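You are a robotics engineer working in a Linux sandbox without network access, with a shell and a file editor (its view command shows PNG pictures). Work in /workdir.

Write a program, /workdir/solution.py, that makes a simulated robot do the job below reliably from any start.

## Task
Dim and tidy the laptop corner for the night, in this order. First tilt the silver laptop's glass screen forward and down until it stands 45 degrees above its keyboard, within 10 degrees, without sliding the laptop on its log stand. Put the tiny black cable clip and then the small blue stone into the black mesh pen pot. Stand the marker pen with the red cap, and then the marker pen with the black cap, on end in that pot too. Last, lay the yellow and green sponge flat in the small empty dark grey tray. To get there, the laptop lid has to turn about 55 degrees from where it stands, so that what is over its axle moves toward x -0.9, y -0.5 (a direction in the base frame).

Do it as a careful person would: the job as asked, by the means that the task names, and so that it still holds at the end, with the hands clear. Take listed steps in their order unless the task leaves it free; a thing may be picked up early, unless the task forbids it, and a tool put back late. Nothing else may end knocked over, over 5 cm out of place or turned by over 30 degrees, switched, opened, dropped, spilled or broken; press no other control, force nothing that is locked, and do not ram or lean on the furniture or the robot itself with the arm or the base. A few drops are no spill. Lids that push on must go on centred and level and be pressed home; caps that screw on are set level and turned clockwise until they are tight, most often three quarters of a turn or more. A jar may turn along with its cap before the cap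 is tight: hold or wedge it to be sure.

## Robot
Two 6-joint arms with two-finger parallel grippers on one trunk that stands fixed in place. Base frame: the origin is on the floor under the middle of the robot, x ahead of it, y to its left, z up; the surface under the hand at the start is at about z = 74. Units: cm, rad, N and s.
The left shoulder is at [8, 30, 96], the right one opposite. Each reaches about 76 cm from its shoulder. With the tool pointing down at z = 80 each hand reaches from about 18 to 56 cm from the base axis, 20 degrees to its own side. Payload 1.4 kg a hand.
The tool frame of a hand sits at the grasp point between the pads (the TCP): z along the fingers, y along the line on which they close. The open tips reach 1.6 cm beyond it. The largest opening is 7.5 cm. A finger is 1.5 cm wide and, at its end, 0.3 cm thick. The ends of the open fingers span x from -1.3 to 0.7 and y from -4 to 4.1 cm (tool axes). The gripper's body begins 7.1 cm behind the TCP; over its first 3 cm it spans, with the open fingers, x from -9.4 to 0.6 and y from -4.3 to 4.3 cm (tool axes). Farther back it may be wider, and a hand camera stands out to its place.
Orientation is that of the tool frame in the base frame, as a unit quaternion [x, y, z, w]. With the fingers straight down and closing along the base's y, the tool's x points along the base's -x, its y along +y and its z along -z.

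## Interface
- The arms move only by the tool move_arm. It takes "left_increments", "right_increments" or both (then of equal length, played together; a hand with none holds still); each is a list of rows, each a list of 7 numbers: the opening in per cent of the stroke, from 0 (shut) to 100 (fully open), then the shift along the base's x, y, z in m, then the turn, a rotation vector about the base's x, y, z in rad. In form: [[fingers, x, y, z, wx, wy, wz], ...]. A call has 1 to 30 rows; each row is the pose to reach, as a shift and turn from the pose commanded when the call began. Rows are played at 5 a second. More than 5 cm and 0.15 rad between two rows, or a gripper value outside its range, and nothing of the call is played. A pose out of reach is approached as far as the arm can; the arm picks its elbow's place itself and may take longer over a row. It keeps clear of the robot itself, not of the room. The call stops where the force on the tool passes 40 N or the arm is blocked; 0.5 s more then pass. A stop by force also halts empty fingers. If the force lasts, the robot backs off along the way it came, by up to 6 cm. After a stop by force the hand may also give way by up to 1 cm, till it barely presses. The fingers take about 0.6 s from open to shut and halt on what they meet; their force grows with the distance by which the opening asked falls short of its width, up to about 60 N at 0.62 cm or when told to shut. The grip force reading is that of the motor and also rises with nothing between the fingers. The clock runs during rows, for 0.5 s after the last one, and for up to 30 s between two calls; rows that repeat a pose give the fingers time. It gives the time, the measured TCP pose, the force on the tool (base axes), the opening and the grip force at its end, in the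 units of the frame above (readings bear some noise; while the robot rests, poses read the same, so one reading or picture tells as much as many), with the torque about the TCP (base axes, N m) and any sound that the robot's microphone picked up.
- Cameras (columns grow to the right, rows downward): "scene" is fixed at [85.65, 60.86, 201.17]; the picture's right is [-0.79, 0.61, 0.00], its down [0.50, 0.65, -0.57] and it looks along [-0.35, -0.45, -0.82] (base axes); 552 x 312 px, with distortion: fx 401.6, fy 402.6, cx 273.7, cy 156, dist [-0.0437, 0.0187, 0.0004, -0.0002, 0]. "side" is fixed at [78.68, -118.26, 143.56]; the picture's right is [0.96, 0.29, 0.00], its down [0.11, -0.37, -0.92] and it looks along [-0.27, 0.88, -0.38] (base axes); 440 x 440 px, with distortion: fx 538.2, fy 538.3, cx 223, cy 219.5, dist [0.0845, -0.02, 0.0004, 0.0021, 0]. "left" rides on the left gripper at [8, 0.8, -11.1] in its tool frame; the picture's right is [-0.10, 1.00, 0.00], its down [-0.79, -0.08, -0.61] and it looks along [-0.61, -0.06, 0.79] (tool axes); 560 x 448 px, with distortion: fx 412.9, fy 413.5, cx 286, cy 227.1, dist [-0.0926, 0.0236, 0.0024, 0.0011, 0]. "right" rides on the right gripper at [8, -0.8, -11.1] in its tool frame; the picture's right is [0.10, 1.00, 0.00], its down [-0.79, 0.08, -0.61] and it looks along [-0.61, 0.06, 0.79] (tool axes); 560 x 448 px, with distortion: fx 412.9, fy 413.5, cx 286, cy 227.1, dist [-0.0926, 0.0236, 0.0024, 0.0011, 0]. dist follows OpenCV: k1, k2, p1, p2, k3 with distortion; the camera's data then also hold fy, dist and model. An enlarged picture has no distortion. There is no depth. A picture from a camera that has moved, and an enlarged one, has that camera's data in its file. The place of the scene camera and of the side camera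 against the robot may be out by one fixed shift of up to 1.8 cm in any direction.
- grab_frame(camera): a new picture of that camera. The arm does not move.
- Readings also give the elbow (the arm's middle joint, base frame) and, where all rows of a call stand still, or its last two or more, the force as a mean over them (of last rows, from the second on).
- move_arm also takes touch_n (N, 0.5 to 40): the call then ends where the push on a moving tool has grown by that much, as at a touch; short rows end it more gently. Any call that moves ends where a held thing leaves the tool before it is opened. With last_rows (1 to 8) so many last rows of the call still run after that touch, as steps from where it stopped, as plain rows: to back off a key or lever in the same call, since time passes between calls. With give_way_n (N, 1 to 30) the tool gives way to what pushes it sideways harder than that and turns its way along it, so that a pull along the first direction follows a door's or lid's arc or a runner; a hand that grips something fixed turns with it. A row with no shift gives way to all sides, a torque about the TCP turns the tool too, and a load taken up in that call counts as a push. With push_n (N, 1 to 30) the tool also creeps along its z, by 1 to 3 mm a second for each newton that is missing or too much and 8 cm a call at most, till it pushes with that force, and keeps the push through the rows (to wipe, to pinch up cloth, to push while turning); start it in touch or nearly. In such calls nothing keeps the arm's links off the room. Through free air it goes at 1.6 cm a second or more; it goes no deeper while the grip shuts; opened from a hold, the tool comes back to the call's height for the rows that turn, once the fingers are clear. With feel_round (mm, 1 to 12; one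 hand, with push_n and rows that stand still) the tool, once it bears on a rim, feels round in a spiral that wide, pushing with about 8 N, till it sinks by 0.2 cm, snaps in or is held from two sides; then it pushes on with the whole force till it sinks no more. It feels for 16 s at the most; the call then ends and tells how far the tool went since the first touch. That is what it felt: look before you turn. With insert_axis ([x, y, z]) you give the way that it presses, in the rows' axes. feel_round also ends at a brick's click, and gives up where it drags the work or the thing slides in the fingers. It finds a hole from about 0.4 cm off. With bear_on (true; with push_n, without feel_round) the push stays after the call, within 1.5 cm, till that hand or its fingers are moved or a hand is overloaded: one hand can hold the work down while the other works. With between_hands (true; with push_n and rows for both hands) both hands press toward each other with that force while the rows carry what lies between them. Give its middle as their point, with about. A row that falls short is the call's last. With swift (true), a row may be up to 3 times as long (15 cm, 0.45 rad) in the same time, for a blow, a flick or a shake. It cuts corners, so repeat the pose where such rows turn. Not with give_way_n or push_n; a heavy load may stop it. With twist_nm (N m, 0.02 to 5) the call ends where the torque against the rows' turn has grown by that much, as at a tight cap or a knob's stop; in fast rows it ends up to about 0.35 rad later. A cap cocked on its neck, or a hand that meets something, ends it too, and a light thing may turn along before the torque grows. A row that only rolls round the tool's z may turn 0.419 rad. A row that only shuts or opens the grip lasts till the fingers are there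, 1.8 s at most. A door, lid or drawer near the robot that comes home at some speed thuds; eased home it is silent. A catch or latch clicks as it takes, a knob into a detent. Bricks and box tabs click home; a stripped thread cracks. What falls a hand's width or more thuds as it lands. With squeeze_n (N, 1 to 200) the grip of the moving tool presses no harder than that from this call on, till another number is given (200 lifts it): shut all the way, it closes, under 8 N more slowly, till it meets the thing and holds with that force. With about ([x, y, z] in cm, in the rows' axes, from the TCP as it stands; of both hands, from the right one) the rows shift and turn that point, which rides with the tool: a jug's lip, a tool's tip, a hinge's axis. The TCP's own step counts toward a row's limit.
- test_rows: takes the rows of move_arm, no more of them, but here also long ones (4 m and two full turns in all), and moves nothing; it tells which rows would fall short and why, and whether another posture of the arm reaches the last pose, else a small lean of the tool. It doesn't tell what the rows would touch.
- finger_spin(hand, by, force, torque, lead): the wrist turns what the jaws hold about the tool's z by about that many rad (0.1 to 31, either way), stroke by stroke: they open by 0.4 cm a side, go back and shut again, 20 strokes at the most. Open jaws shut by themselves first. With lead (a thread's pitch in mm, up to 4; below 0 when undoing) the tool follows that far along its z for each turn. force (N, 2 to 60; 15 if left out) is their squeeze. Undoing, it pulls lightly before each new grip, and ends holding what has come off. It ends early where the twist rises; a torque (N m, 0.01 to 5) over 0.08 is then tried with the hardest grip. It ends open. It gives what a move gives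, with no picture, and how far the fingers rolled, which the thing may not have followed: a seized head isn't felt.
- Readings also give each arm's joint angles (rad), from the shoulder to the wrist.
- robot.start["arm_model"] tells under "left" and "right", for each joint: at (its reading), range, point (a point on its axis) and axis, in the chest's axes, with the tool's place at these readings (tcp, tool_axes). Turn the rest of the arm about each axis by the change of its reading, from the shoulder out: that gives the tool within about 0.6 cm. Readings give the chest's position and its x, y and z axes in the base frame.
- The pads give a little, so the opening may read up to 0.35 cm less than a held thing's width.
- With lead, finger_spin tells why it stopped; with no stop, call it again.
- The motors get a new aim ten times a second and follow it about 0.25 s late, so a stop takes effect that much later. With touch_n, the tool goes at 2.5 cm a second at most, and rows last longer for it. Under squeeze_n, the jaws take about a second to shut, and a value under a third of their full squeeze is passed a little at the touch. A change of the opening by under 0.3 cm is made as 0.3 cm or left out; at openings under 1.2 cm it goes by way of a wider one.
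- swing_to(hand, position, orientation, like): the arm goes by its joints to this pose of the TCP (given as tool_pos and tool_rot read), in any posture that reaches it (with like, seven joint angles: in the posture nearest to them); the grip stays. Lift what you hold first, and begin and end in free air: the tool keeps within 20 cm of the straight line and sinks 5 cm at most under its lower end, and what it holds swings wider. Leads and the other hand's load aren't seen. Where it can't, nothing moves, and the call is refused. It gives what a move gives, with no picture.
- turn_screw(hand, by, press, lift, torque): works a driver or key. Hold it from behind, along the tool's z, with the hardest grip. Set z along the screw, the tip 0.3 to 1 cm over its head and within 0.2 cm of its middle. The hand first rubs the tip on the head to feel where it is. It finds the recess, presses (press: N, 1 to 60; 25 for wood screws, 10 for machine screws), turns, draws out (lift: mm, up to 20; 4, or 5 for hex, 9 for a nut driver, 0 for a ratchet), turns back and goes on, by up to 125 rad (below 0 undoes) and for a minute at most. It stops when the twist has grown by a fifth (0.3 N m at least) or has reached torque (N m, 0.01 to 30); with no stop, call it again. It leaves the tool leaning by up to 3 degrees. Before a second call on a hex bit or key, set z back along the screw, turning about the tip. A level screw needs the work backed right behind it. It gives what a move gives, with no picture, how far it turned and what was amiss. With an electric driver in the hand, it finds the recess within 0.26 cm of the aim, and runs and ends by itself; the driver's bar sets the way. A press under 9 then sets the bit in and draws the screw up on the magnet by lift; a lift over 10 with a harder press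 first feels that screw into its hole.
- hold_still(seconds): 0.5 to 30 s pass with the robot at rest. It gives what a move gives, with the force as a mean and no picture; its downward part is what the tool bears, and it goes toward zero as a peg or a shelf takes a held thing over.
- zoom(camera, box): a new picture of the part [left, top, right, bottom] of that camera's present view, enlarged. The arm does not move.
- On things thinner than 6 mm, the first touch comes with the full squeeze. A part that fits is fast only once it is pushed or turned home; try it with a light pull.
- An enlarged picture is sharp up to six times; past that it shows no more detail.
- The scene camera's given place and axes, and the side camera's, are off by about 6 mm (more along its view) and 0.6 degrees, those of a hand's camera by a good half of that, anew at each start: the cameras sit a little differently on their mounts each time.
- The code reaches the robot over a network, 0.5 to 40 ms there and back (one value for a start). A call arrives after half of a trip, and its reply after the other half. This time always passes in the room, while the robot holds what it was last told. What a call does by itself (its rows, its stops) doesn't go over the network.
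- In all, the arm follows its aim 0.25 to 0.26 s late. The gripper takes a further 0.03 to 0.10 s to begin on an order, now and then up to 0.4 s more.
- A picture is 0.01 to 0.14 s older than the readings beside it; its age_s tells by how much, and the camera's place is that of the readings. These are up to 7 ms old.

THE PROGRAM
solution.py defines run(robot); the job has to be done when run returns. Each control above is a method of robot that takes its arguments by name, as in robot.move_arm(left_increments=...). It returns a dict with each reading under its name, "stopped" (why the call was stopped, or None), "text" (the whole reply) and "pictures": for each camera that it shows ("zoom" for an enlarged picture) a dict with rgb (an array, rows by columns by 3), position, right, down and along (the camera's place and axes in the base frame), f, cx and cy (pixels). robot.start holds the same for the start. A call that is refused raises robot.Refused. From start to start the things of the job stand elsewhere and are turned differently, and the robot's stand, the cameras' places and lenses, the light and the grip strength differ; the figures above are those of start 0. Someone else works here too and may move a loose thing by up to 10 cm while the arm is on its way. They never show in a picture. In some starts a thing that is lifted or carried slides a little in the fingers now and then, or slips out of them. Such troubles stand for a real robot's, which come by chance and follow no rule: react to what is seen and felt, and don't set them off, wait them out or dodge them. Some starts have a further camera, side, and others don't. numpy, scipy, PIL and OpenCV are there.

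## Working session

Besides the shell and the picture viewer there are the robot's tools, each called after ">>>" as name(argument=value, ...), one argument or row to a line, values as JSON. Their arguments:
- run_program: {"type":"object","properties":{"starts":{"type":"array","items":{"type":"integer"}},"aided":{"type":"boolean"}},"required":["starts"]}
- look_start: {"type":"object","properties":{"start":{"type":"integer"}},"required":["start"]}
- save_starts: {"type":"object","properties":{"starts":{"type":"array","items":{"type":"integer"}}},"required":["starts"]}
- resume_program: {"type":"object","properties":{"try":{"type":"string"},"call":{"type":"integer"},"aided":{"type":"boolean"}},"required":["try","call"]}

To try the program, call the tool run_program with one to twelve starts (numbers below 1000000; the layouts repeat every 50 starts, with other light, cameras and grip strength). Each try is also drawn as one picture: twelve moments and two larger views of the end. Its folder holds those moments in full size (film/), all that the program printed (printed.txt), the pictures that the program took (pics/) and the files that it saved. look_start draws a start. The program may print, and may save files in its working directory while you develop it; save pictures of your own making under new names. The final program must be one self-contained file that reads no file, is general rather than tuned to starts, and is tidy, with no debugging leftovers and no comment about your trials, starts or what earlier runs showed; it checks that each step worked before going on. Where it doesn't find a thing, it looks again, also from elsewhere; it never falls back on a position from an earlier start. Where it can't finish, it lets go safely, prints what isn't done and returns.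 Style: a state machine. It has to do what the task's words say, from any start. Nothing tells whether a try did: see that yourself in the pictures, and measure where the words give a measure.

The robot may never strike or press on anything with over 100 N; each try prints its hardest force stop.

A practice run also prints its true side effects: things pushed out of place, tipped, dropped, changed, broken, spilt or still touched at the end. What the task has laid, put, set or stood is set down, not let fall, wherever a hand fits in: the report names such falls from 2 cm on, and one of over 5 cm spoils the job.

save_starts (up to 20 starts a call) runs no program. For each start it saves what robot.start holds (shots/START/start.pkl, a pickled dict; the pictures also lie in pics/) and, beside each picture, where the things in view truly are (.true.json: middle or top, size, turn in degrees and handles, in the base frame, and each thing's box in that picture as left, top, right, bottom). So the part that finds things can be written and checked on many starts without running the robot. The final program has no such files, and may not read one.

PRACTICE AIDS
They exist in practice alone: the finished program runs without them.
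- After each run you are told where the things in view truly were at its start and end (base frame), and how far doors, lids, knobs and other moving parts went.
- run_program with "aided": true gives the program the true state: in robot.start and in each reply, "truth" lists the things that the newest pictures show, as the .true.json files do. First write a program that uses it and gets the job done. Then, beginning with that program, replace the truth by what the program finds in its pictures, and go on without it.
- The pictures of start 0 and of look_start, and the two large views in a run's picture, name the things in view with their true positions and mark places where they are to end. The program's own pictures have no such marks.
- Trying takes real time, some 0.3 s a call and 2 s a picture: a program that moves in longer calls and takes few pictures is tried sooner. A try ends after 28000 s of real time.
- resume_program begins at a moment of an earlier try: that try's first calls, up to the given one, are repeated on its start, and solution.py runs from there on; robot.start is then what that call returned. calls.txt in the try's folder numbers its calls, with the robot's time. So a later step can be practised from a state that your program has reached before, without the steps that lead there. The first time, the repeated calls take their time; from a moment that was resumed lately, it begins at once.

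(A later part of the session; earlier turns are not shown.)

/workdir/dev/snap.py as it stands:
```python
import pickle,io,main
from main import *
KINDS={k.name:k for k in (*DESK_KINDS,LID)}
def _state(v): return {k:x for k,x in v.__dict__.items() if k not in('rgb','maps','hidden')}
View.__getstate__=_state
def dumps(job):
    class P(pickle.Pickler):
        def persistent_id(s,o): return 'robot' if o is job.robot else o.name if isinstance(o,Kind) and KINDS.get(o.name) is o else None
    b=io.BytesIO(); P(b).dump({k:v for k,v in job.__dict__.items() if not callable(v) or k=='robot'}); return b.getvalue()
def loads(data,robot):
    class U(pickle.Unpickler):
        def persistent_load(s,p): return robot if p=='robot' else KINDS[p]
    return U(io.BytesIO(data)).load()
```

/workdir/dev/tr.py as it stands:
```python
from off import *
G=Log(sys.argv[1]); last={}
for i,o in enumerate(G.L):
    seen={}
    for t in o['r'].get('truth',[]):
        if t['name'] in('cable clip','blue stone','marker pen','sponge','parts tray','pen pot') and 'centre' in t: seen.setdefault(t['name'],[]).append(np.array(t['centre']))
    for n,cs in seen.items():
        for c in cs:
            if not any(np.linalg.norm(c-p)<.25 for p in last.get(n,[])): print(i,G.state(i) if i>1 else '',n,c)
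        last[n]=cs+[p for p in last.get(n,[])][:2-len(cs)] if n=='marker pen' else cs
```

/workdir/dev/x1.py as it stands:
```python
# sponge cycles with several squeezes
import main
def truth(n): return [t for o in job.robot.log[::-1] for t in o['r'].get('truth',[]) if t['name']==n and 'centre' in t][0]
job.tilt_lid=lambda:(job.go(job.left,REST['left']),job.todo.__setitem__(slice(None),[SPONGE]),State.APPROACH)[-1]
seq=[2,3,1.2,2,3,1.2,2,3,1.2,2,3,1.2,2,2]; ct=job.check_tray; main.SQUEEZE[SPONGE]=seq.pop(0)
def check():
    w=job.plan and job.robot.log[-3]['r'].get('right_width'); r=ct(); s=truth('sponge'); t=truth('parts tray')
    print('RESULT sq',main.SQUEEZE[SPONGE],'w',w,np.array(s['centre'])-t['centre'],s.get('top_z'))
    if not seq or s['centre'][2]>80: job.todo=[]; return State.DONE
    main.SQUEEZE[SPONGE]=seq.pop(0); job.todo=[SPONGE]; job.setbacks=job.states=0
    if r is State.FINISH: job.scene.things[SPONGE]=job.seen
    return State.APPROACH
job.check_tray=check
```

```bash
cd /workdir && cat build.sh && head -c 1500 solution.py && wc -l src/*.py && ls runs | tail -15
```

```text
#!/bin/sh
# ./build.sh [final | RUN CALL [STATE]]   (EXP=x1.py STOP=approach in the environment)
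cd /workdir; cat src/p*.py > main.py; python3 -c "import ast;ast.parse(open('main.py').read())"
if [ "$1" = final ]; then grep -v "# dev$" main.py > solution.py; python3 -c "import ast;ast.parse(open('solution.py').read())"; exit; fi
cp dev/wrap.py solution.py
if [ -n "$2" ]; then sed -i "s/^RESUME=None/RESUME=('$1',$2,'$3')/" solution.py; fi
if [ -n "$EXP" ]; then sed -i "s/^EXP=None/EXP='$EXP'/" solution.py; fi
if [ -n "$STOP" ]; then sed -i "s/^STOP=None/STOP='$STOP'/" solution.py; fi
import sys,time,traceback,pickle,os,json,zlib; sys.path[:0]=['/workdir','/workdir/dev']
import numpy as np, main
from main import *
from rec import Rec
import snap
np.set_printoptions(precision=2,suppress=True,linewidth=170)
RESUME=('050_start206',94,'')
STOP=None
EXP=None
def run(robot):
    import resource; print({k:v for k,v in os.environ.items() if 'THREAD' in k},cv2.getNumThreads()); cv2.setNumThreads(1); R=Rec(robot); t0=time.process_time(); first=None
    if RESUME:
        first,data=pickle.load(open(f'/workdir/runs/{RESUME[0]}/snaps.pkl','rb'))[RESUME[1]][0]
        job=Job.__new__(Job); R.log[0]['origin']=RESUME
        job.__dict__.update(Job(Rec(type('R',(),dict(Refused=robot.Refused,start=pickle.load(open(f'/workdir/runs/{RESUME[0]}/start.pkl','rb')))))).__dict__)
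        job.__dict__.update(snap.loads(zlib.decompress(data),R)); job.survey=lambda:State[(RESUME[2] or first).upper()]
        for v in job.scene.views: v.maps={}
        if 'right_width' in robot.start: job.right.read(robot.start); job.left.read(robot.start)
        R.log[0]['r']={**{k:v for k,v in pickle.load(open(f'/workdir/runs/{RESUME[0]}/start.pkl','rb')).items() if k=='pictures'},**R.log[0]['r']}
        pickle.dump(pickle.load(open(f'/workdir/runs/{RESUME[0]}/start.pkl','rb')),open('start.pkl','wb'))
    else: job=Job(R); pickle.dump(robot.start,open('start.pkl','wb'))
    snaps={}; base=RESUME[1] if RESUME else 0
    def traced(name):
        f=getattr(job,name)
        def g():
            if   118 src/p1_geometry.py
   243 src/p2_arm.py
   670 src/p3_vision.py
   234 src/p4_scene.py
   457 src/p5_plans.py
   533 src/p6_job.py
  2255 total
049_start150
049_start170
049_start183
050_start202
050_start203
050_start206
050_start209
050_start211
050_start214
051_start215
051_start216
051_start217
051_start221
051_start224
051_start225
```

>>> resume_program(
  try="050_start206",
  call=94,
  aided=true,
)

```text
start 206: the program ran to its end; ended at 560 s after 107 calls; force stops 0; side effects: none; picture: runs/052_start206/film.png
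truly, at the start (base frame, cm): laptop lid middle [59.0, 22.9, 95.8], turned to 100.1 degrees (shut 0.0, open 125.0); cable clip middle [42.5, -15.6, 75.1], turned -179.0 degrees; pen pot middle [55.1, -15.3, 78.9], turned 17.0 degrees; blue stone middle [33.4, -8.0, 75.2], turned 12.0 degrees; marker pen middle [42.6, -31.7, 74.9], turned -98.0 degrees; marker pen middle [46.0, -15.0, 74.9], turned -90.0 degrees; sponge middle [32.6, -27.4, 75.6]; parts tray top [53.8, -32.5, 74.3], turned 133.0 degrees; laptop control key middle [39.7, 27.0, 84.2], slid to -0.0 (shut 0.0, open 0.2); laptop shift key middle [42.1, 27.1, 84.2], slid to -0.0 (shut 0.0, open 0.2); laptop caps key middle [43.5, 29.2, 84.2], slid to -0.0 (shut 0.0, open 0.2); laptop function key middle [40.8, 25.1, 84.2], slid to -0.0 (shut 0.0, open 0.2); laptop a key middle [44.6, 27.3, 84.2], slid to -0.0 (shut 0.0, open 0.2); laptop tab key middle [45.3, 30.2, 84.2], slid to -0.0 (shut 0.0, open 0.2); laptop q key middle [46.4, 28.3, 84.2], slid to -0.0 (shut 0.0, open 0.2); laptop z key middle [43.8, 24.3, 84.2], slid to -0.0 (shut 0.0, open 0.2)
truly, at the end (base frame, cm): laptop lid middle [50.2, 17.8, 92.4], turned to 43.2 degrees (shut 0.0, open 125.0); cable clip middle [55.5, -12.7, 75.5], turned 156.0 degrees; pen pot middle [54.2, -15.0, 78.9], turned 15.0 degrees; blue stone middle [52.8, -15.9, 75.8], turned 35.0 degrees; marker pen middle [55.7, -14.9, 81.1], turned 144.0 degrees; pen pot top [54.2, -15.0, 74.4], turned 15.0 degrees; marker pen middle [52.9, -13.5, 81.1], turned 17.0 degrees; sponge middle [53.3, -32.5, 76.0]; parts tray top [53.8, -32.5, 74.3], turned 133.0 degrees; laptop control key middle [39.7, 27.0, 84.2], slid to -0.0 (shut 0.0, open 0.2); laptop caps key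 middle [43.5, 29.2, 84.2], slid to -0.0 (shut 0.0, open 0.2); laptop shift key middle [42.1, 27.1, 84.2], slid to -0.0 (shut 0.0, open 0.2); laptop tab key middle [45.3, 30.2, 84.2], slid to -0.0 (shut 0.0, open 0.2); laptop a key middle [44.5, 27.3, 84.2], slid to -0.0 (shut 0.0, open 0.2); laptop alt key middle [41.9, 23.2, 84.2], slid to -0.0 (shut 0.0, open 0.2); laptop z key middle [43.8, 24.3, 84.2], slid to -0.0 (shut 0.0, open 0.2)
truly, parts that move: laptop lid turns from 0 (shut) to 125 (open) degrees: 100.1 at the start, 43.2 to 100.1 on the way, 43.2 at the end; laptop control key slides from 0 (shut) to 2 (open) mm: -0 at the start, -0 to -0 on the way, -0 at the end; laptop shift key slides from 0 (shut) to 2 (open) mm: -0 at the start, -0 to -0 on the way, -0 at the end; laptop caps key slides from 0 (shut) to 2 (open) mm: -0 at the start, -0 to -0 on the way, -0 at the end; laptop function key slides from 0 (shut) to 2 (open) mm: -0 at the start, -0 to -0 on the way, -0 at the end; laptop a key slides from 0 (shut) to 2 (open) mm: -0 at the start, -0 to -0 on the way, -0 at the end; laptop tab key slides from 0 (shut) to 2 (open) mm: -0 at the start, -0 to -0 on the way, -0 at the end; laptop q key slides from 0 (shut) to 2 (open) mm: -0 at the start, -0 to -0 on the way, -0 at the end
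{'OPENBLAS_NUM_THREADS': '1', 'OMP_NUM_THREADS': '1'} 2
cpu 46 calls 108 MB 368
```

```bash
cd /workdir && cat src/p6_job.py
```

```text
# -------------------------------------------------------------------------------------- job

def stance(x, y, z, heading, tilt):
    return shift(x, y, z) @ pointing(heading, tilt)


def down_to(pose, *heights):
    return [shift(z=height) @ pose for height in (*heights, 0)]


DESK_VIEWS = [stance(*values) for values in (
    (40, -28, 96, 0, 0.4), (40, -24, 100, 1.2, 0.4), (32, -44, 98, 0.8, -0.1), (26, -42, 95, 0.7, 0.3),
    (24, -30, 97, 0.2, 0), (22, -10, 98, 0.3, 0), (30, -22, 100, -0.7, 0.1), (32, -26, 100, -1.1, 0.3))]
FURTHER_DESK_VIEWS = [stance(*values) for values in (
    (46, -42, 96, -0.5, 0.2), (50, -30, 96, 0.3, 0.35), (46, -16, 97, 0.9, 0.35), (32, -8, 96, 1.0, 0.1),
    (26, -20, 94, 0.4, -0.3), (28, -44, 95, -0.8, -0.2))]
LID_VIEWS = {"right": [stance(28, -22, 106, 0.8, 1.1), stance(28, -10, 98, 0.9, 1.2), stance(32, -16, 98, 0.8, 1.2)],
             "left": [stance(32, 32, 98, 0, 1.0), stance(24, 26, 106, 0.4, 0.9), stance(32, 20, 98, 0.4, 1.1)]}
REST = {"right": stance(28, -36, 98, 0, 0.2), "left": stance(24, 48, 98, 0.7, 0.2)}

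LID_GOAL, LID_TOLERANCE = 45 * DEG, 6 * DEG
SQUEEZE = {CLIP: 15, STONE: 25, RED_MARKER: 25, BLACK_MARKER: 25, SPONGE: 2}
GRIP_WIDTH = {CLIP: (1.0, 3.0), STONE: (1.8, 3.8), RED_MARKER: (1.2, 2.3), BLACK_MARKER: (1.2, 2.3), SPONGE: (2.0, 7.0)}
STEPS = {LID: "tilt the laptop's screen to 45 degrees", CLIP: "put the cable clip into the pot",
         STONE: "put the blue stone into the pot", RED_MARKER: "stand the marker with the red cap in the pot",
         BLACK_MARKER: "stand the marker with the black cap in the pot", SPONGE: "lay the sponge in the tray"}
MOST_SETBACKS, MOST_STATES, MOST_PROBES = 8, 70, 4       # for each step
MOST_PUSH = 2.5                      # once the markers have pushed the pot so far, no more spots are tried
MOST_TIME = 1090.0


class State(Enum):
    SURVEY = auto()
    FIND_LID = auto()
    TILT_LID = auto()
    CHECK_LID = auto()
    SEARCH = auto()
    APPROACH = auto()
    GRASP = auto()
    AIM = auto()
    PUT_IN = auto()
    OFFER = auto()
    STAND = auto()
    LAY = auto()
    RELEASE = auto()
    SET_DOWN = auto()
    CHECK_POT = auto()
    CHECK_TRAY = auto()
    RECOVER = auto()
    FINISH = auto()
    DONE = auto()


class Job:
    """The state machine. Each state is a method of the same name that returns the next state."""

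    def __init__(self, robot):
        self.robot = robot
        self.right, self.left = Arm(robot, "right"), Arm(robot, "left")
        self.scene = Scene([self.right, self.left])
        self.todo = list(STEPS)
        self.plan = None
        self.hold = None
        self.feet = {}                   # the end that each marker in the pot stands on
        self.lost = set()                # the things that have to be searched for
        self.sought = set()              # those that have been, in this step
        self.released = False            # whether the thing was last seen in or over its place ...
        self.gone = False                # ... and has since been looked for all over the desk in vain
        self.watching = None             # while the left hand looks at the pot, its first picture
        self.unpushed = None             # the pot as it stood before the first marker
        self.setbacks = self.states = self.blind_looks = self.short_pulls = 0

    def run(self):
        state = State.SURVEY
        while state is not State.DONE:
            self.states += 1
            try:
                state = getattr(self, state.name.lower())()
            except (Setback, self.robot.Refused) as trouble:
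                print(f"Setback in {state.name}: {trouble}")
                if isinstance(trouble, Cornered) and self.plan:
                    self.scene.failures.append(self.plan.pose)
                self.setbacks += 1
                state = State.DONE if state is State.FINISH else State.RECOVER
            for view in self.scene.views:
                view.maps.clear()
            spent = self.setbacks > MOST_SETBACKS or self.states > MOST_STATES or self.right.time > MOST_TIME
            if spent and state is not State.DONE:
                state = State.FINISH
        for kind in self.todo:
            print(f"Not done: {STEPS[kind]}.")

    # Helpers

    @property
    def kind(self):
        return self.todo[0]

    @property
    def target(self):
        return TRAY if self.kind is SPONGE else POT

    @property
    def load(self):
        return self.hold.parts() if self.hold else ()

    def step_done(self):
        print(f"Done: {STEPS[self.todo.pop(0)]}.")
        self.released = self.gone = False
        self.lost, self.sought = set(), set()
        self.setbacks = self.states = self.blind_looks = 0
        return State.APPROACH if self.todo else State.FINISH

    def lose(self, kind):
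        self.lost.add(kind)
        return Setback(f"the {kind.name} is not where it was")

    def room(self, arm, *ignore):
        return Room(self.scene, arm, self.hold if arm is self.right else None, ignore)

    def go(self, arm, pose, *ignore):
        goal = arm.solve(pose)
        if goal is None:
            raise Setback("a pose is out of reach")
        arm.follow(self.room(arm, *ignore).route(goal, max(arm.width, arm.opening)))

    def look(self, arm):
        picture = self.robot.grab_frame(camera=arm.side)["pictures"][arm.side]
        return View(arm, picture, self.load if arm is self.right else ())

    def tour(self, arm, poses):
        """Pictures from those of the poses that are clear, one after the other."""
        for pose in poses:
            if self.room(arm).gap([pose], arm.width) > 1.5:
                with suppress(Cornered):
                    self.go(arm, pose)
                    yield self.look(arm)

    def sight(self, kind):
        """Takes a picture, brings the scene up to date with it and returns a thing as it lies from the hand."""
        view = self.look(self.right)
        sighting = self.scene.observe(view, kind)
        if sighting:
            view.play[:] = 0
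            view.reset()
            fit(sighting, [view], NEARBY)
        return sighting

    def inspect(self, kind):
        """Two pictures of the pot or the tray from different sides."""
        arm = self.right
        if not self.hold:
            arm.opening = STROKE
        room = self.room(arm, kind if kind is TRAY else None)
        poses = viewpoints(room, self.scene.things[kind], max(arm.width, arm.opening), self.load)
        views = list(islice(self.tour(arm, poses), 2))
        if not views:
            raise Setback(f"the {kind.name} can't be looked at")
        return views

    def inspect_pot(self):
        """Two pictures of the pot, and what they show in it."""
        views, pot = self.inspect(POT), self.scene.things[POT].copy()
        if fit(pot, views, NEARBY) < 0.8 * SURE:
            if POT not in self.sought:
                raise self.lose(POT)
            pot = self.scene.things[POT]
        feet = {marker: foot for marker, foot in self.feet.items() if not self.hold or marker is not self.kind}
        return views, self.scene.look_into(pot, views, feet)

    def watch(self):
        """Takes the pot's place and the held marker's pose from the left hand's camera."""
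        arm, scene, tool = self.left, self.scene, self.right.tool()
        if not self.watching:
            poses = watchpoints(self.room(arm), tool, self.hold)
            if not poses:
                raise Setback("the left hand has no view of the pot")
            arm.opening = STROKE
            self.go(arm, poses[3 * self.blind_looks % len(poses)])
        view = self.look(arm)
        if not self.watching:
            self.watching = view
            scene.align(view)
        view.play = self.watching.play
        view.reset()
        for part in hand_parts(self.right.width):
            view.hide(apply(tool, part))
        pot = scene.things[POT].copy()
        quality = fit_rim(pot, [view], 3.0)
        print("pot", round(quality, 2), pot.state[:3] - scene.things[POT].state[:3], end=" ")  # dev
        hold = find_held(view, tool, self.hold)
        if hold is None or quality < 0.7 * SURE:
            self.blind_looks += 1
            raise Setback("the left camera does not show the marker over the pot")
        self.hold, scene.things[POT] = hold, pot

    def park(self):
        if self.watching:
            self.go(self.left, REST["left"])
            self.watching = None

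    def along(self, way):
        """The poses that take the held marker along a planned way."""
        middle = self.scene.things[POT].state[:3]
        return [standing_pose(self.hold, self.plan.heading, middle + foot, lean) for foot, lean in way]

    def let_go(self, opening, retreat):
        """Opens the fingers where they are and withdraws them by this vector."""
        self.right.grip(opening)
        self.hold = None
        self.right.slide(shift(*retreat) @ self.right.tool(), pace=1.5)

    def let_go_of_sponge(self):
        """A fingertip that rubs up the sponge's side catches in it, and the hand swerves toward the robot as
        it begins to rise. So it begins before the fingers open, and goes on a little outward."""
        self.right.slide(shift(z=0.9) @ self.right.tool(), pace=0.5)
        self.let_go(STROKE, 2.8 * UP + 0.25 * toward(self.right.joints[0]))

    # The lid

    def survey(self):
        self.left.opening = 0
        self.left.slide(placed(self.left.tool(), np.array([26, self.left.tool()[1, 3], 95])))
        self.scene.survey(list(self.tour(self.right, DESK_VIEWS)))
        return State.FIND_LID

    def find_lid(self):
        for arm in (self.right, self.left):
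            arm.opening = 0
            sightings = (self.scene.find_lid(view) for view in self.tour(arm, LID_VIEWS[arm.side]))
            if not list(islice(filter(None, sightings), 2)):
                raise Setback(f"the {arm.side} camera does not show the laptop's screen")
        return State.TILT_LID

    def tilt_lid(self):
        """Draws the lid forward; after a pull that fell short, with the fingers lower and a little farther."""
        arm, lid, extra = self.left, self.scene.things[LID], min(self.short_pulls, 2)
        lowered = Thing(LID, lid.state - (0, 0, 0.6 * extra, 0, 0))
        poses = plan_tilting(self.room(arm, LID), lowered, LID_GOAL + (1 - 2 * extra) * DEG)
        if poses is None:
            raise Setback("the lid is out of reach")
        self.go(arm, poses[0])
        arm.slide(poses[0], within=0.7)
        if arm.lower(poses[1], within=0.7) > 1.5:
            raise Setback("the fingers did not get behind the lid")
        try:
            arm.follow([arm.solve(pose) for pose in poses[2:-1]], pace=1.0)
        finally:
            edge = apply(arm.tool(), HOOK) - lid.state[:3]
            self.scene.things[LID] = Thing(LID, np.r_[lid.state[:4], np.arctan2(edge[2], edge @ toward(lid.state[3]))])
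        arm.slide(poses[-1])
        self.go(arm, REST["left"])
        return State.CHECK_LID

    def check_lid(self):
        angles = (self.scene.measure_lid(view) for view in self.tour(self.right, LID_VIEWS["right"][::-1]))
        angle = next(filter(None, angles), None)
        if angle is None:
            raise Setback("the laptop's screen does not show")
        print(f"The screen stands at {angle / DEG:.0f} degrees.")
        if angle > LID_GOAL + LID_TOLERANCE:
            self.short_pulls += 1
            raise Setback("the lid is not yet far enough down")
        return self.step_done() if angle > LID_GOAL - 10 * DEG else State.FINISH

    # Taking a thing

    def search(self):
        """Looks over the desk, near the hand first, till it has found what is lost."""
        arm, scene, views = self.right, self.scene, []
        then = State.AIM if self.hold else State.CHECK_POT if self.released and POT in self.lost else State.APPROACH
        self.lost |= {POT, TRAY, self.kind if then is State.APPROACH else POT} - scene.things.keys()
        self.sought |= self.lost
        if not self.hold:
            arm.opening = STROKE
        hidden = hand_mask(arm, arm.opening, self.load)
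        near = np.r_[ring(4, 6, DESK), ring(10, 12, DESK)] + arm.tool()[:3, 3] * [1, 1, 0]
        poses = sorted(DESK_VIEWS, key=lambda pose: -share_in_view(arm, pose, hidden, near))
        for view in self.tour(arm, poses + FURTHER_DESK_VIEWS):
            if scene.observe(view, POT):
                self.lost.discard(POT)
            views.append(view)
            if len(views) % 2 == 0:
                self.lost = scene.renew(self.lost, views)
                if not self.lost:
                    return then
        if self.lost == {self.kind} and self.released and self.target is POT:
            self.gone = True
            return State.CHECK_POT
        self.setbacks += 3
        raise Setback("not to be found: " + ", ".join(kind.name for kind in self.lost))

    def approach(self):
        arm, kind = self.right, self.kind
        if not {kind, POT, TRAY} <= self.scene.things.keys():
            return State.SEARCH
        thing = self.scene.things[kind].copy()
        plan = self.plan = plan_grasp(self.scene, arm, thing)[0]
        if plan is None:
            self.lost.add(kind)
            raise Setback(f"there is no way to take the {kind.name}")
        arm.opening = plan.opening
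        grip = invert(thing.pose) @ plan.pose
        for pose in (*viewpoints(self.room(arm, kind), thing, plan.opening, like=plan.pose)[:1], None):
            self.go(arm, shift(z=HOVER) @ plan.pose if pose is None else pose)
            sighting = self.sight(kind)
            if sighting is None:
                self.scene.failures.append(plan.pose)
                raise self.lose(kind)
            if sighting.distance(thing) > 1.2:
                return State.APPROACH
            sighting.state[2] = thing.state[2]
            if kind is STONE:
                sighting.state[3] = thing.state[3]
            plan.pose = sighting.pose @ grip
        return State.GRASP

    def grasp(self):
        arm, plan, kind = self.right, self.plan, self.kind
        if arm.descend(down_to(plan.pose, 4.0, 2.2)) > 0.8:
            self.scene.failures.append(plan.pose)
            raise Setback(f"the fingers did not get round the {kind.name}")
        missed = invert(arm.tool()) @ plan.pose
        arm.grip(0, squeeze_n=SQUEEZE[kind])
        narrowest, widest = GRIP_WIDTH[kind]
        if not narrowest < arm.width < widest:
            arm.grip(plan.opening)
            if self.scene.things[kind].cue:
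                self.lost.add(kind)
            raise Setback(f"the fingers missed the {kind.name}")
        self.hold = Hold(kind, missed @ plan.hold.pose, plan.hold.foot, arm.width)
        self.released = False
        del self.scene.things[kind]
        arm.slide(shift(z=HOVER) @ plan.pose, pace=1.5)
        return State.AIM

    # Placing it

    def aim(self):
        """Makes sure where the pot or the tray is and, for a marker, where there is room."""
        arm, target = self.right, self.scene.things[self.target]
        plan = plan_placing(self.scene, arm, self.hold)
        if plan is None:
            return State.SET_DOWN
        if self.kind in MARKERS:
            self.inspect_pot()
            return State.OFFER
        room, like = (self.room(arm, TRAY), plan.pose) if self.kind is SPONGE else (self.room(arm), None)
        for pose in viewpoints(room, target, arm.width, self.load, like)[:3]:
            self.go(arm, pose)
            sighting = self.sight(self.target)
            if sighting:
                self.scene.things[self.target] = resting(self.target, sighting.pose)
                break
        else:
            if self.target not in self.sought:
                raise self.lose(self.target)
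        return State.LAY if self.kind is SPONGE else State.PUT_IN

    def put_in(self):
        arm, pot = self.right, self.scene.things[POT].copy()
        plan = plan_placing(self.scene, arm, self.hold)
        if plan is None:
            return State.SET_DOWN
        above = (DESK + POT_HEIGHT + 3 - apply(plan.pose, (0, 0, TIP))[2]) * UP
        self.go(arm, shift(*above) @ plan.pose)
        self.released = True
        self.scene.stir()
        sighting = self.sight(POT)
        if sighting is None and self.setbacks == 0 or sighting and sighting.distance(pot) > 1.5:
            raise Setback("the pot does not show under the hand")
        pose = shift(*((sighting or pot).state - pot.state)[:2]) @ plan.pose
        short = arm.descend(down_to(pose, above[2] - 1.3, above[2] - 2.6), within=0.5)
        if short >= 1.0 or arm.width < self.hold.width - 0.6:
            self.scene.failures.append(pose)
            raise Setback(f"the {self.kind.name} did not get into the pot")
        self.let_go(plan.opening, above)
        arm.grip(0)
        if arm.width > 0.5:
            self.hold = replace(self.plan.hold, width=arm.width)
            raise Setback(f"the {self.kind.name} stayed in the fingers")
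        return State.CHECK_POT

    def offer(self):
        """Holds the marker over the pot, till the left camera shows it there as planned."""
        plan = self.plan = plan_placing(self.scene, self.right, self.hold)
        if plan is None:
            return State.SET_DOWN
        planned = self.along(plan.way_in)[0]
        self.go(self.right, planned)
        self.released, self.feet[self.kind] = True, self.hold.foot
        self.watch()
        way = self.along(plan.way_in + plan.way_up)
        clear = self.room(self.right).gap(way, plan.opening, landing=True) > 0
        return State.STAND if clear and np.linalg.norm(difference(planned, way[0])) < 1.2 else State.OFFER

    def stand(self):
        """Lowers the marker's foot to the floor. Where it meets the stone or the clip, other spots are tried."""
        arm, scene, plan = self.right, self.scene, self.plan
        way = self.along(plan.way_in)
        arm.slide(way[1])
        arm.descend(way[2:], within=0.9)
        short = (arm.tool() - way[-1])[2, 3]
        print("short", round(short, 2), "spot", plan.way_in[-1][0], "lean", plan.way_up[-1][1], "score", round(plan.score, 1))  # dev
        scene.stir()
        self.unpushed = self.unpushed or scene.things[POT].copy()
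        may_probe = len(scene.blocked) < MOST_PROBES and scene.things[POT].distance(self.unpushed) < MOST_PUSH
        if short > 3.2 or short > 1.0 and may_probe:
            arm.slide(way[0], pace=2.0)
            if short > 3.2:
                scene.failures.append(plan.pose)
                raise Setback(f"the {self.kind.name} did not get into the pot")
            scene.blocked.append(plan.way_in[-1][0][:2])
            return State.AIM
        *inward, upright = (shift(z=short * (short > 1.0)) @ pose for pose in self.along(plan.way_up))
        for pose in inward[bool(scene.standing):]:
            arm.slide(pose, within=0.4, pace=0.8)
        arm.lower(upright, within=0.4)
        ends = apply(arm.tool(), self.hold.ends())
        print("ends", (ends - scene.things[POT].state[:3]).ravel())  # dev
        retreat, room = (ends[1] - ends[0]) * 0.45, self.room(arm)
        roomy = (width for width in (6.0, 5.0, 4.2) if room.gap(down_to(arm.tool(), 3), width, landing=True) > 0.8)
        scene.standing[self.kind] = np.linspace(*ends, 18) - scene.things[POT].state[:3]
        scene.blocked.clear()
        self.let_go(next(roomy, plan.opening), retreat)
        self.park()
        return State.CHECK_POT

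    def lay(self):
        arm = self.right
        plan = plan_placing(self.scene, arm, self.hold)
        if plan is None:
            return State.SET_DOWN
        self.go(arm, shift(z=HOVER) @ plan.pose, TRAY)
        if arm.descend(down_to(plan.pose, 4.4, 3.0, 1.7), within=0.3) > 0.7:
            raise Setback("the sponge did not get into the tray")
        return State.RELEASE

    def release(self):
        """Lets go of the sponge. If it then hangs on a finger, setting it down and gripping it anew frees it."""
        arm, seated = self.right, self.right.tool()
        self.let_go_of_sponge()
        sponge = search_tray([self.look(arm)], self.scene.things[TRAY])
        if sponge and sponge.state[2] < DESK + TRAY_FLOOR + 0.7 or self.setbacks > MOST_SETBACKS - 4:
            arm.slide(shift(z=HOVER) @ seated)
            return State.CHECK_TRAY
        print("The sponge has not stayed in the tray.")
        self.setbacks += 1
        arm.lower(seated)
        arm.grip(0, squeeze_n=SQUEEZE[SPONGE])
        return State.RELEASE

    def set_down(self):
        """Puts the held thing on a bare part of the desk, where it can be taken in a better way."""
        arm, hold = self.right, self.hold
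        self.park()
        plans = plan_setting_down(self.room(arm), hold)
        if not plans:
            raise Setback("there is no bare place on the desk")
        rests = [(plan, resting(hold.kind, plan.pose @ hold.pose)) for plan in plans]
        handy = (rest for rest in rests if plan_grasp(self.scene, arm, rest[1])[1])
        plan, thing = next(handy, rests[0])
        self.go(arm, shift(z=HOVER) @ plan.pose)
        arm.descend(down_to(plan.pose, 3.5, 1.5), within=0.3)
        if hold.kind is SPONGE:
            self.let_go_of_sponge()
        else:
            self.let_go(plan.opening, HOVER * UP)
        self.scene.things[hold.kind] = thing
        return State.APPROACH

    # Checks

    def check_pot(self):
        kind, (views, shown) = self.kind, self.inspect_pot()
        for view in views:
            view.hide(apply(self.scene.things[POT].pose, POT.points))
        if not (kind in shown and kind in MARKERS) and self.scene.find(kind, views, self.scene.things[POT]):
            raise Setback(f"the {kind.name} lies beside the pot")
        return self.step_done() if kind in shown or self.gone else State.SEARCH

    def check_tray(self):
        views, tray = self.inspect(TRAY), self.scene.things[TRAY].copy()
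        sponge = search_tray(views, tray)
        if sponge is None:
            raise Setback("the sponge does not show in the tray")
        bulk = apply(sponge.pose, LAID_SPONGES[-1].points)
        for view in views:
            view.hide(bulk)
        refine(tray, views, (12, 7, 4), NEARBY)
        corners = np.abs(apply(invert(tray.pose), bulk)[:, :2])
        print("sponge", corners.max(axis=0), tray.state - self.scene.things[TRAY].state)  # dev
        if abs(sponge.state[4]) < 0.1 and np.all(corners < np.array(TRAY_INSIDE) / 2 + 0.5):
            return self.step_done()
        self.scene.things[SPONGE] = Thing(SPONGE, (*sponge.state[:3], sponge.state[3] - np.pi / 2, 0), "not sponge")
        self.setbacks += 1
        return State.APPROACH

    # Setbacks and the end

    def recover(self):
        """Lifts the hands clear and takes stock."""
        for arm in (self.left, self.right):
            room = self.room(arm)
            if room.clearance(arm.joints, arm.width) < AMPLE:
                arm.slide(arm.tool(room.raised(arm.joints, HOVER, arm.width)), pace=2.0)
        self.park()
        if self.kind is LID:
            if LID not in self.scene.things or self.scene.things[LID].state[4] > 80 * DEG:
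                return State.FIND_LID
            self.go(self.left, REST["left"])
            return State.TILT_LID if self.scene.things[LID].state[4] > LID_GOAL + LID_TOLERANCE else State.CHECK_LID
        if self.hold:
            self.right.grip(0, squeeze_n=SQUEEZE[self.kind])
            if self.right.width < GRIP_WIDTH[self.kind][0]:
                self.hold = None
        if self.lost or not (self.hold or self.kind in self.scene.things):
            return State.SEARCH
        return State.AIM if self.hold else State.APPROACH

    def finish(self):
        if self.hold:
            self.set_down()
        for arm in (self.right, self.left):
            self.go(arm, REST[arm.side])
        return State.DONE


def run(robot):
    cv2.setNumThreads(1)
    Job(robot).run()
```

```bash
cd /workdir && cat runs/052_start206/trace.txt | cut -c1-200 | tail -40; ./build.sh 050_start203 162
```

```text
[94 t275] survey [94 t275] search propped 0.86 0.68 [ 50.65 -29.95  75.19   5.46  -0.23]
[106 t305] approach [110 t323] grasp [115 t335] aim lying [-0.25 -1.  ] [1.   1.75] [2.86 0.89] [119 t346] offer align 1.0 [ 0.43 -1.76 -1.2 ]
pot 0.97 [0.05 0.06 0.  ] held 0.82 [-0.55  0.16 -0.1   0.01  0.09]
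[122 t351] stand short 0.04 spot [2.8 0.  0.4] lean [1.12 0.   9.4 ] score 6.1
ends [ 1.22  0.07  0.29  2.81  0.08 13.64]
[135 t384] check_pot lying [-1.25 -1.  ] [0.75 1.75] [1.63 1.13] standing red 0.78 [ 1.49  0.2   0.8   1.22  0.34 13.44]
Done: stand the marker with the red cap in the pot.
[139 t398] approach [144 t422] grasp [149 t434] aim lying [-1.25 -1.  ] [0.5 2. ] [1.91 0.98] standing red 0.78 [ 1.98  0.3   0.8   1.31  0.16 13.42]
[154 t448] offer align 0.87 [ 0.75 -1.55 -1.2 ]
pot 0.88 [-0.21  0.53  0.  ] held 0.8 [ 0.05 -0.01  0.16 -0.01  0.01]
[157 t454] stand short 0.21 spot [-1.98  1.98  0.4 ] lean [-0.34  0.34  9.4 ] score 2.9
ends [-1.37  1.2   0.39 -1.85  1.68 13.82]
[170 t486] check_pot lying [-1.25 -1.  ] [1.   1.75] [2.59 0.79] standing red 0.73 [ 1.98  0.29  0.8   1.31 -0.12 13.41]
standing bla 0.62 [-1.79  1.49  0.8  -1.38  1.22 13.43]
Done: stand the marker with the black cap in the pot.
[174 t504] approach [178 t514] grasp [183 t525] aim [185 t530] lay [190 t540] release laid 0.98 [-0.24  0.28  0.46  1.55  0.  ] [195 t547] check_tray laid 0.81 [-0.29  0.25  0.38  1.56  0.03] sponge [
Done: lay the sponge in the tray.
[199 t554] finish 
```

>>> resume_program(
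  try="050_start203",
  call=162,
  aided=true,
)

```text
start 203: the program ran to its end; ended at 769 s after 107 calls; force stops 0; side effects: none; picture: runs/053_start203/film.png
truly, at the start (base frame, cm): laptop lid middle [59.0, 22.9, 95.8], turned to 100.1 degrees (shut 0.0, open 125.0); cable clip middle [31.6, -26.6, 75.1], turned -110.0 degrees; pen pot middle [55.1, -14.0, 78.9], turned 82.0 degrees; blue stone middle [28.3, -17.2, 75.2], turned 176.0 degrees; marker pen middle [41.8, -37.0, 74.9], turned 63.0 degrees; pen pot top [55.1, -14.0, 74.4], turned 82.0 degrees; marker pen middle [38.9, -8.4, 74.9], turned -4.0 degrees; sponge middle [37.0, -16.9, 75.6]; parts tray top [56.0, -27.0, 74.3], turned -90.0 degrees; laptop control key middle [39.7, 27.0, 84.2], slid to -0.0 (shut 0.0, open 0.2); laptop shift key middle [42.1, 27.1, 84.2], slid to -0.0 (shut 0.0, open 0.2); laptop caps key middle [43.5, 29.2, 84.2], slid to -0.0 (shut 0.0, open 0.2); laptop function key middle [40.8, 25.1, 84.2], slid to -0.0 (shut 0.0, open 0.2); laptop a key middle [44.6, 27.3, 84.2], slid to -0.0 (shut 0.0, open 0.2); laptop tab key middle [45.3, 30.2, 84.2], slid to -0.0 (shut 0.0, open 0.2); laptop q key middle [46.4, 28.3, 84.2], slid to -0.0 (shut 0.0, open 0.2)
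truly, at the end (base frame, cm): laptop lid middle [50.5, 18.0, 92.8], turned to 45.8 degrees (shut 0.0, open 125.0); cable clip middle [57.9, -14.0, 75.2], turned 124.0 degrees; pen pot middle [55.1, -13.8, 78.9], turned 81.0 degrees; blue stone middle [53.3, -13.8, 75.8], turned -58.0 degrees; marker pen middle [55.3, -12.9, 81.1], turned 172.0 degrees; pen pot top [55.1, -13.8, 74.4], turned 81.0 degrees; marker pen middle [55.3, -15.9, 81.1], turned 44.0 degrees; sponge middle [55.6, -27.1, 76.0]; parts tray top [56.0, -27.0, 74.3], turned -90.0 degrees; laptop shift key middle [42.1, 27.1, 84.2], slid to -0.0 (shut 0.0, open 0.2); computer mouse middle [41.5, -58.1, 76.1], turned -92.0 degrees; computer mouse scroll wheel middle [44.2, -57.9, 76.7], turned to -0.0 degrees (shut 0.0, open 360.0); charging pad middle [51.2, -50.0, 74.5], turned -90.0 degrees; parts tray middle [56.0, -27.0, 74.8], turned -90.0 degrees; laptop space key middle [45.7, 16.6, 84.2], slid to -0.0 (shut 0.0, open 0.2); laptop middle [47.9, 14.5, 83.5], turned -60.0 degrees
truly, parts that move: laptop lid turns from 0 (shut) to 125 (open) degrees: 100.1 at the start, 45.8 to 100.1 on the way, 45.8 at the end; laptop control key slides from 0 (shut) to 2 (open) mm: -0 at the start, -0 to -0 on the way, -0 at the end; laptop shift key slides from 0 (shut) to 2 (open) mm: -0 at the start, -0 to -0 on the way, -0 at the end; laptop caps key slides from 0 (shut) to 2 (open) mm: -0 at the start, -0 to -0 on the way, -0 at the end; laptop function key slides from 0 (shut) to 2 (open) mm: -0 at the start, -0 to -0 on the way, -0 at the end; laptop a key slides from 0 (shut) to 2 (open) mm: -0 at the start, -0 to -0 on the way, -0 at the end; laptop tab key slides from 0 (shut) to 2 (open) mm: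 -0 at the start, -0 to -0 on the way, -0 at the end; laptop q key slides from 0 (shut) to 2 (open) mm: -0 at the start, -0 to -0 on the way, -0 at the end
{'OPENBLAS_NUM_THREADS': '1', 'OMP_NUM_THREADS': '1'} 2
Setback in SET_DOWN: stopped in row 7 (right hand): the held thing left the tool; the commanded pose is now the measured one
cpu 50 calls 108 MB 388
```

```bash
cd /workdir && cat runs/053_start203/trace.txt | cut -c1-260 | tail -40
```

```text
[162 t506] survey [162 t506] search propped 0.87 0.75 [ 53.24 -28.47  75.36   6.05  -0.12]
[174 t535] approach [178 t549] grasp [186 t566] aim [186 t566] set_down Setback in SET_DOWN: stopped in row 7 (right hand): the held thing left the tool; the commanded pose is now the measured one
[187 t573] recover [188 t574] search propped 0.82 0.87 [ 48.41 -31.49  74.94   6.06   0.15]
[200 t602] approach [204 t616] grasp [212 t633] aim lying [-1.75 -0.25] [ 2.25 -0.5 ] [1.92 1.38] standing red 0.77 [ 0.49  1.19  0.8   0.08  0.92 13.43]
[216 t639] offer align 0.8 [ 1.33 -1.33 -1.2 ]
pot 0.77 [0.37 0.27 0.  ] held 0.9 [ 0.42 -0.02 -0.01 -0.    0.01]
[221 t651] stand short -0.09 spot [-0.  -2.8  0.4] lean [-0.   -0.06  9.4 ] score 1.9
ends [ 0.04 -2.34  0.34 -0.01 -2.42 13.78]
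[235 t685] check_pot lying [-1.25  0.25] [ 1.75 -0.5 ] [1.3  1.36] standing red 0.62 [ 0.49  1.    0.8   0.22  1.   13.44]
standing bla 0.57 [-0.27 -2.2   0.8   0.53 -2.34 13.41]
Done: stand the marker with the black cap in the pot.
[239 t706] approach [243 t716] grasp [250 t730] aim [252 t735] lay [258 t747] release laid 0.99 [-0.15 -0.04  0.43  1.55  0.  ] [263 t754] check_tray laid 0.93 [ 0.    0.21  0.16  1.55 -0.01] sponge [4.76 3.64] [ 0.37  0.2  -0.11 -0.02  0.  ]
Done: lay the sponge in the tray.
[267 t763] finish 
```

View /workdir/runs/053_start203/film.png

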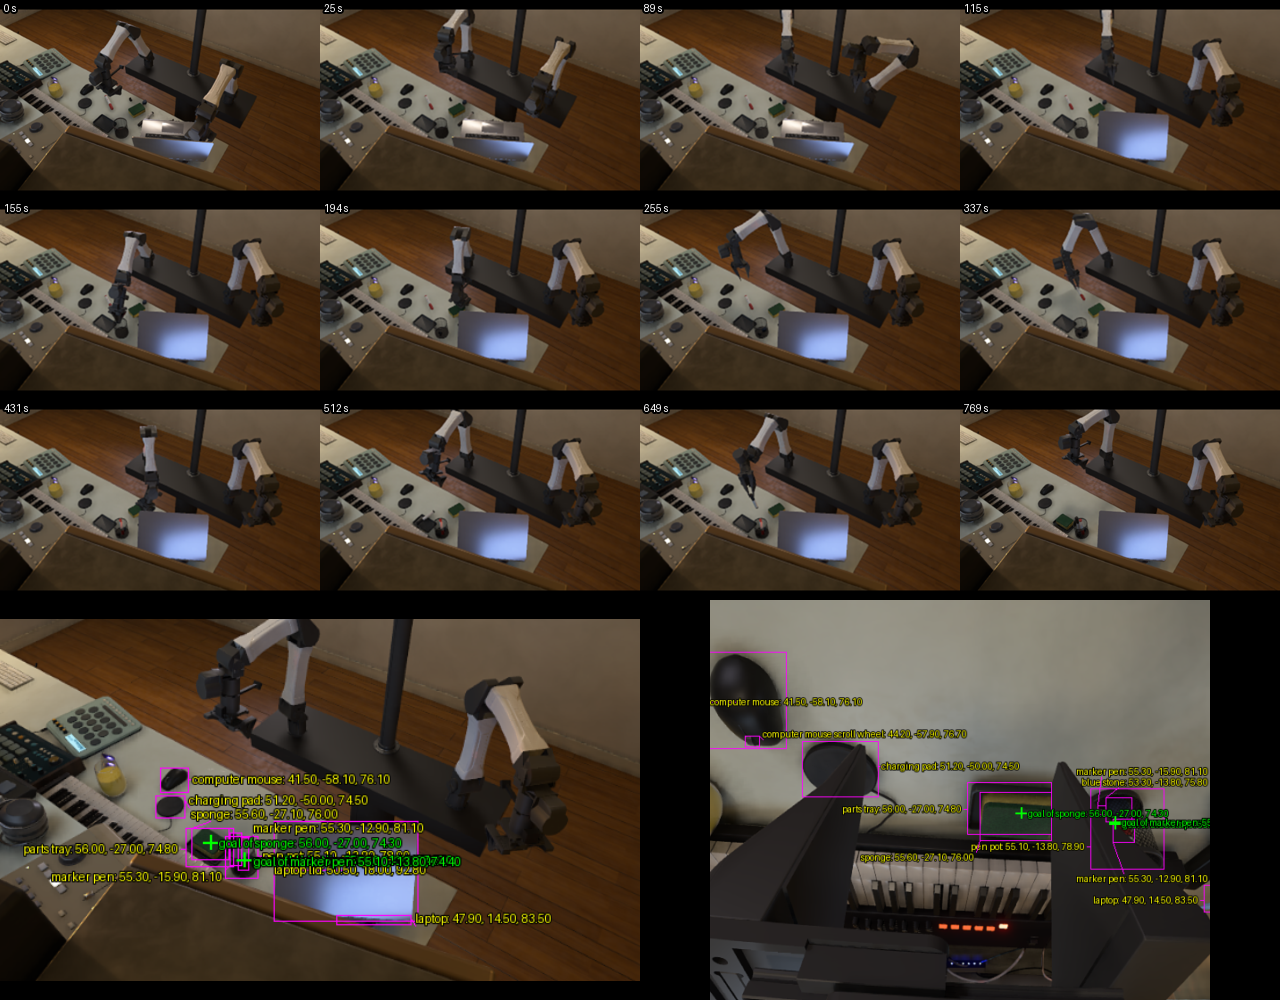

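```bash
cd /workdir/dev && cat calls.py | head -30; python3 calls.py 053_start203 12 28 2>&1 | cut -c1-220; python3 tr.py 053_start203 2>&1 | cut -c1-200 | tail -30
```

```text
from off import *
L=pickle.load(open(f'/workdir/runs/{sys.argv[1]}/log.pkl','rb')); a,b=int(sys.argv[2]),int(sys.argv[3])
for i,o in enumerate(L):
    if not a<=i<=b: continue
    r=o['r']
    if o['name']=='move_arm':
        s='left' if 'left_increments' in o['args'] else 'right'; rows=np.array(o['args'][s+'_increments'])
        print(i,s[0],len(rows),'g%.0f'%rows[-1,0],rows[-1,1:4]*100,{k:v for k,v in o['args'].items() if 'incr' not in k} or '','->',np.array(r[s+'_tool_pos']),'w',r[s+'_width'],'F',np.array(r[s+'_ft_force']),(r['stopped'] or '')[:90],o.get('states',''))
    else: print(i,o['name'],o.get('states',''))
12 grab_frame ['approach']
13 r 14 g61 [ 13.7   -1.04 -15.84]  -> [ 45.52 -27.29  84.94] w 4.58 F [-0.7  1.4  1.5]  
14 grab_frame 
15 r 9 g61 [11.52 -2.54 -1.71]  -> [ 57.11 -29.67  83.24] w 4.58 F [-5.1  1.5  1. ]  
16 grab_frame ['grasp']
17 r 6 g61 [-0.6  -0.13 -2.62] {'touch_n': 18.0} -> [ 56.7  -29.83  80.87] w 4.58 F [0.3 0.3 2.3]  
18 r 6 g61 [ 0.03  0.45 -1.76] {'touch_n': 18.0} -> [ 56.72 -29.58  79.25] w 4.58 F [0.1 0.9 2.3]  
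19 r 6 g61 [ 0.   -0.63 -2.35] {'touch_n': 18.0} -> [ 56.81 -29.95  76.77] w 4.58 F [-0.6  0.   1.2]  
20 r 5 g61 [0.11 0.63 1.07] {'touch_n': 18.0} -> [ 56.55 -29.63  76.63] w 4.58 F [ 3.2 -1.  -2.6]  
21 r 5 g61 [ 0.66 -0.65  0.72] {'touch_n': 18.0} -> [ 56.7  -29.98  76.93] w 4.58 F [-0.3  0.9 -2.3]  
22 r 5 g61 [-0.11  0.69 -0.54] {'touch_n': 18.0} -> [ 56.76 -29.67  76.97] w 4.58 F [-0.7 -1.3 -1.3]  
23 r 4 g0 [0. 0. 0.] {'squeeze_n': 25} -> [ 56.96 -29.57  77.07] w 1.68 F [ 1.3  0.  -0.3]  
24 r 10 g0 [-0.13 -0.73  6.38]  -> [ 56.47 -30.01  82.59] w 1.68 F [-1.1  0.3 -2.8]  ['aim', 'set_down']
25 r 13 g0 [-17.8    2.94  -0.5 ]  -> [ 46.9  -28.02  83.38] w 0.0 F [ 0.  -0.2  0.3] stopped in row 7 (right hand): the held thing left the tool; the commanded pose is now the ['recover']
26 r 4 g0 [0. 0. 0.] {'squeeze_n': 25} -> [ 46.9  -28.02  83.38] w 0.0 F [ 0.5 -0.1 -0.1]  ['search']
27 r 18 g100 [-15.27 -16.65  15.25]  -> [ 31.7  -44.5   98.11] w 7.49 F [ 1.6  0.7 -1. ]  
28 grab_frame 
0  sponge [ 37.1 -17.   75.6]
0  parts tray [ 56.  -27.   74.8]
24 grasp marker pen [ 52.8 -29.   81.7]
25 set_down marker pen [ 48.2 -31.9  76. ]
50 grasp marker pen [ 48.  -31.9  81.3]
51 aim marker pen [ 49.2 -26.   88.5]
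53 aim marker pen [39.9 -9.3 85.9]
55 offer marker pen [ 53.6 -17.1  98.8]
56 offer marker pen [ 54.8 -15.1  96.7]
60 stand marker pen [ 55.2 -14.9  94.5]
61 stand marker pen [ 55.2 -14.8  93.2]
62 stand marker pen [ 55.1 -14.9  91.2]
63 stand marker pen [ 55.2 -14.9  89.3]
64 stand marker pen [ 54.9 -15.4  87.3]
65 stand marker pen [ 55.1 -15.9  84.6]
66 stand marker pen [ 55.4 -16.   82.6]
67 stand marker pen [ 55.1 -16.   81.3]
68 stand marker pen [ 55.1 -15.7  81.9]
69 stand marker pen [ 55.1 -15.9  81.3]
70 stand marker pen [ 55.3 -15.9  81.1]
88 grasp sponge [ 37.5 -17.   81.5]
89 aim sponge [ 42.2 -23.6  90.4]
91 lay sponge [ 55.7 -26.9  81.9]
92 lay sponge [ 55.7 -27.1  80.3]
93 lay sponge [ 55.5 -27.   78.7]
94 lay sponge [ 55.9 -27.1  77.7]
95 lay sponge [ 55.8 -27.1  76.3]
96 lay sponge [ 55.7 -27.1  76. ]
97 release sponge [ 55.6 -27.2  76.3]
98 release sponge [ 55.6 -27.1  76. ]
```

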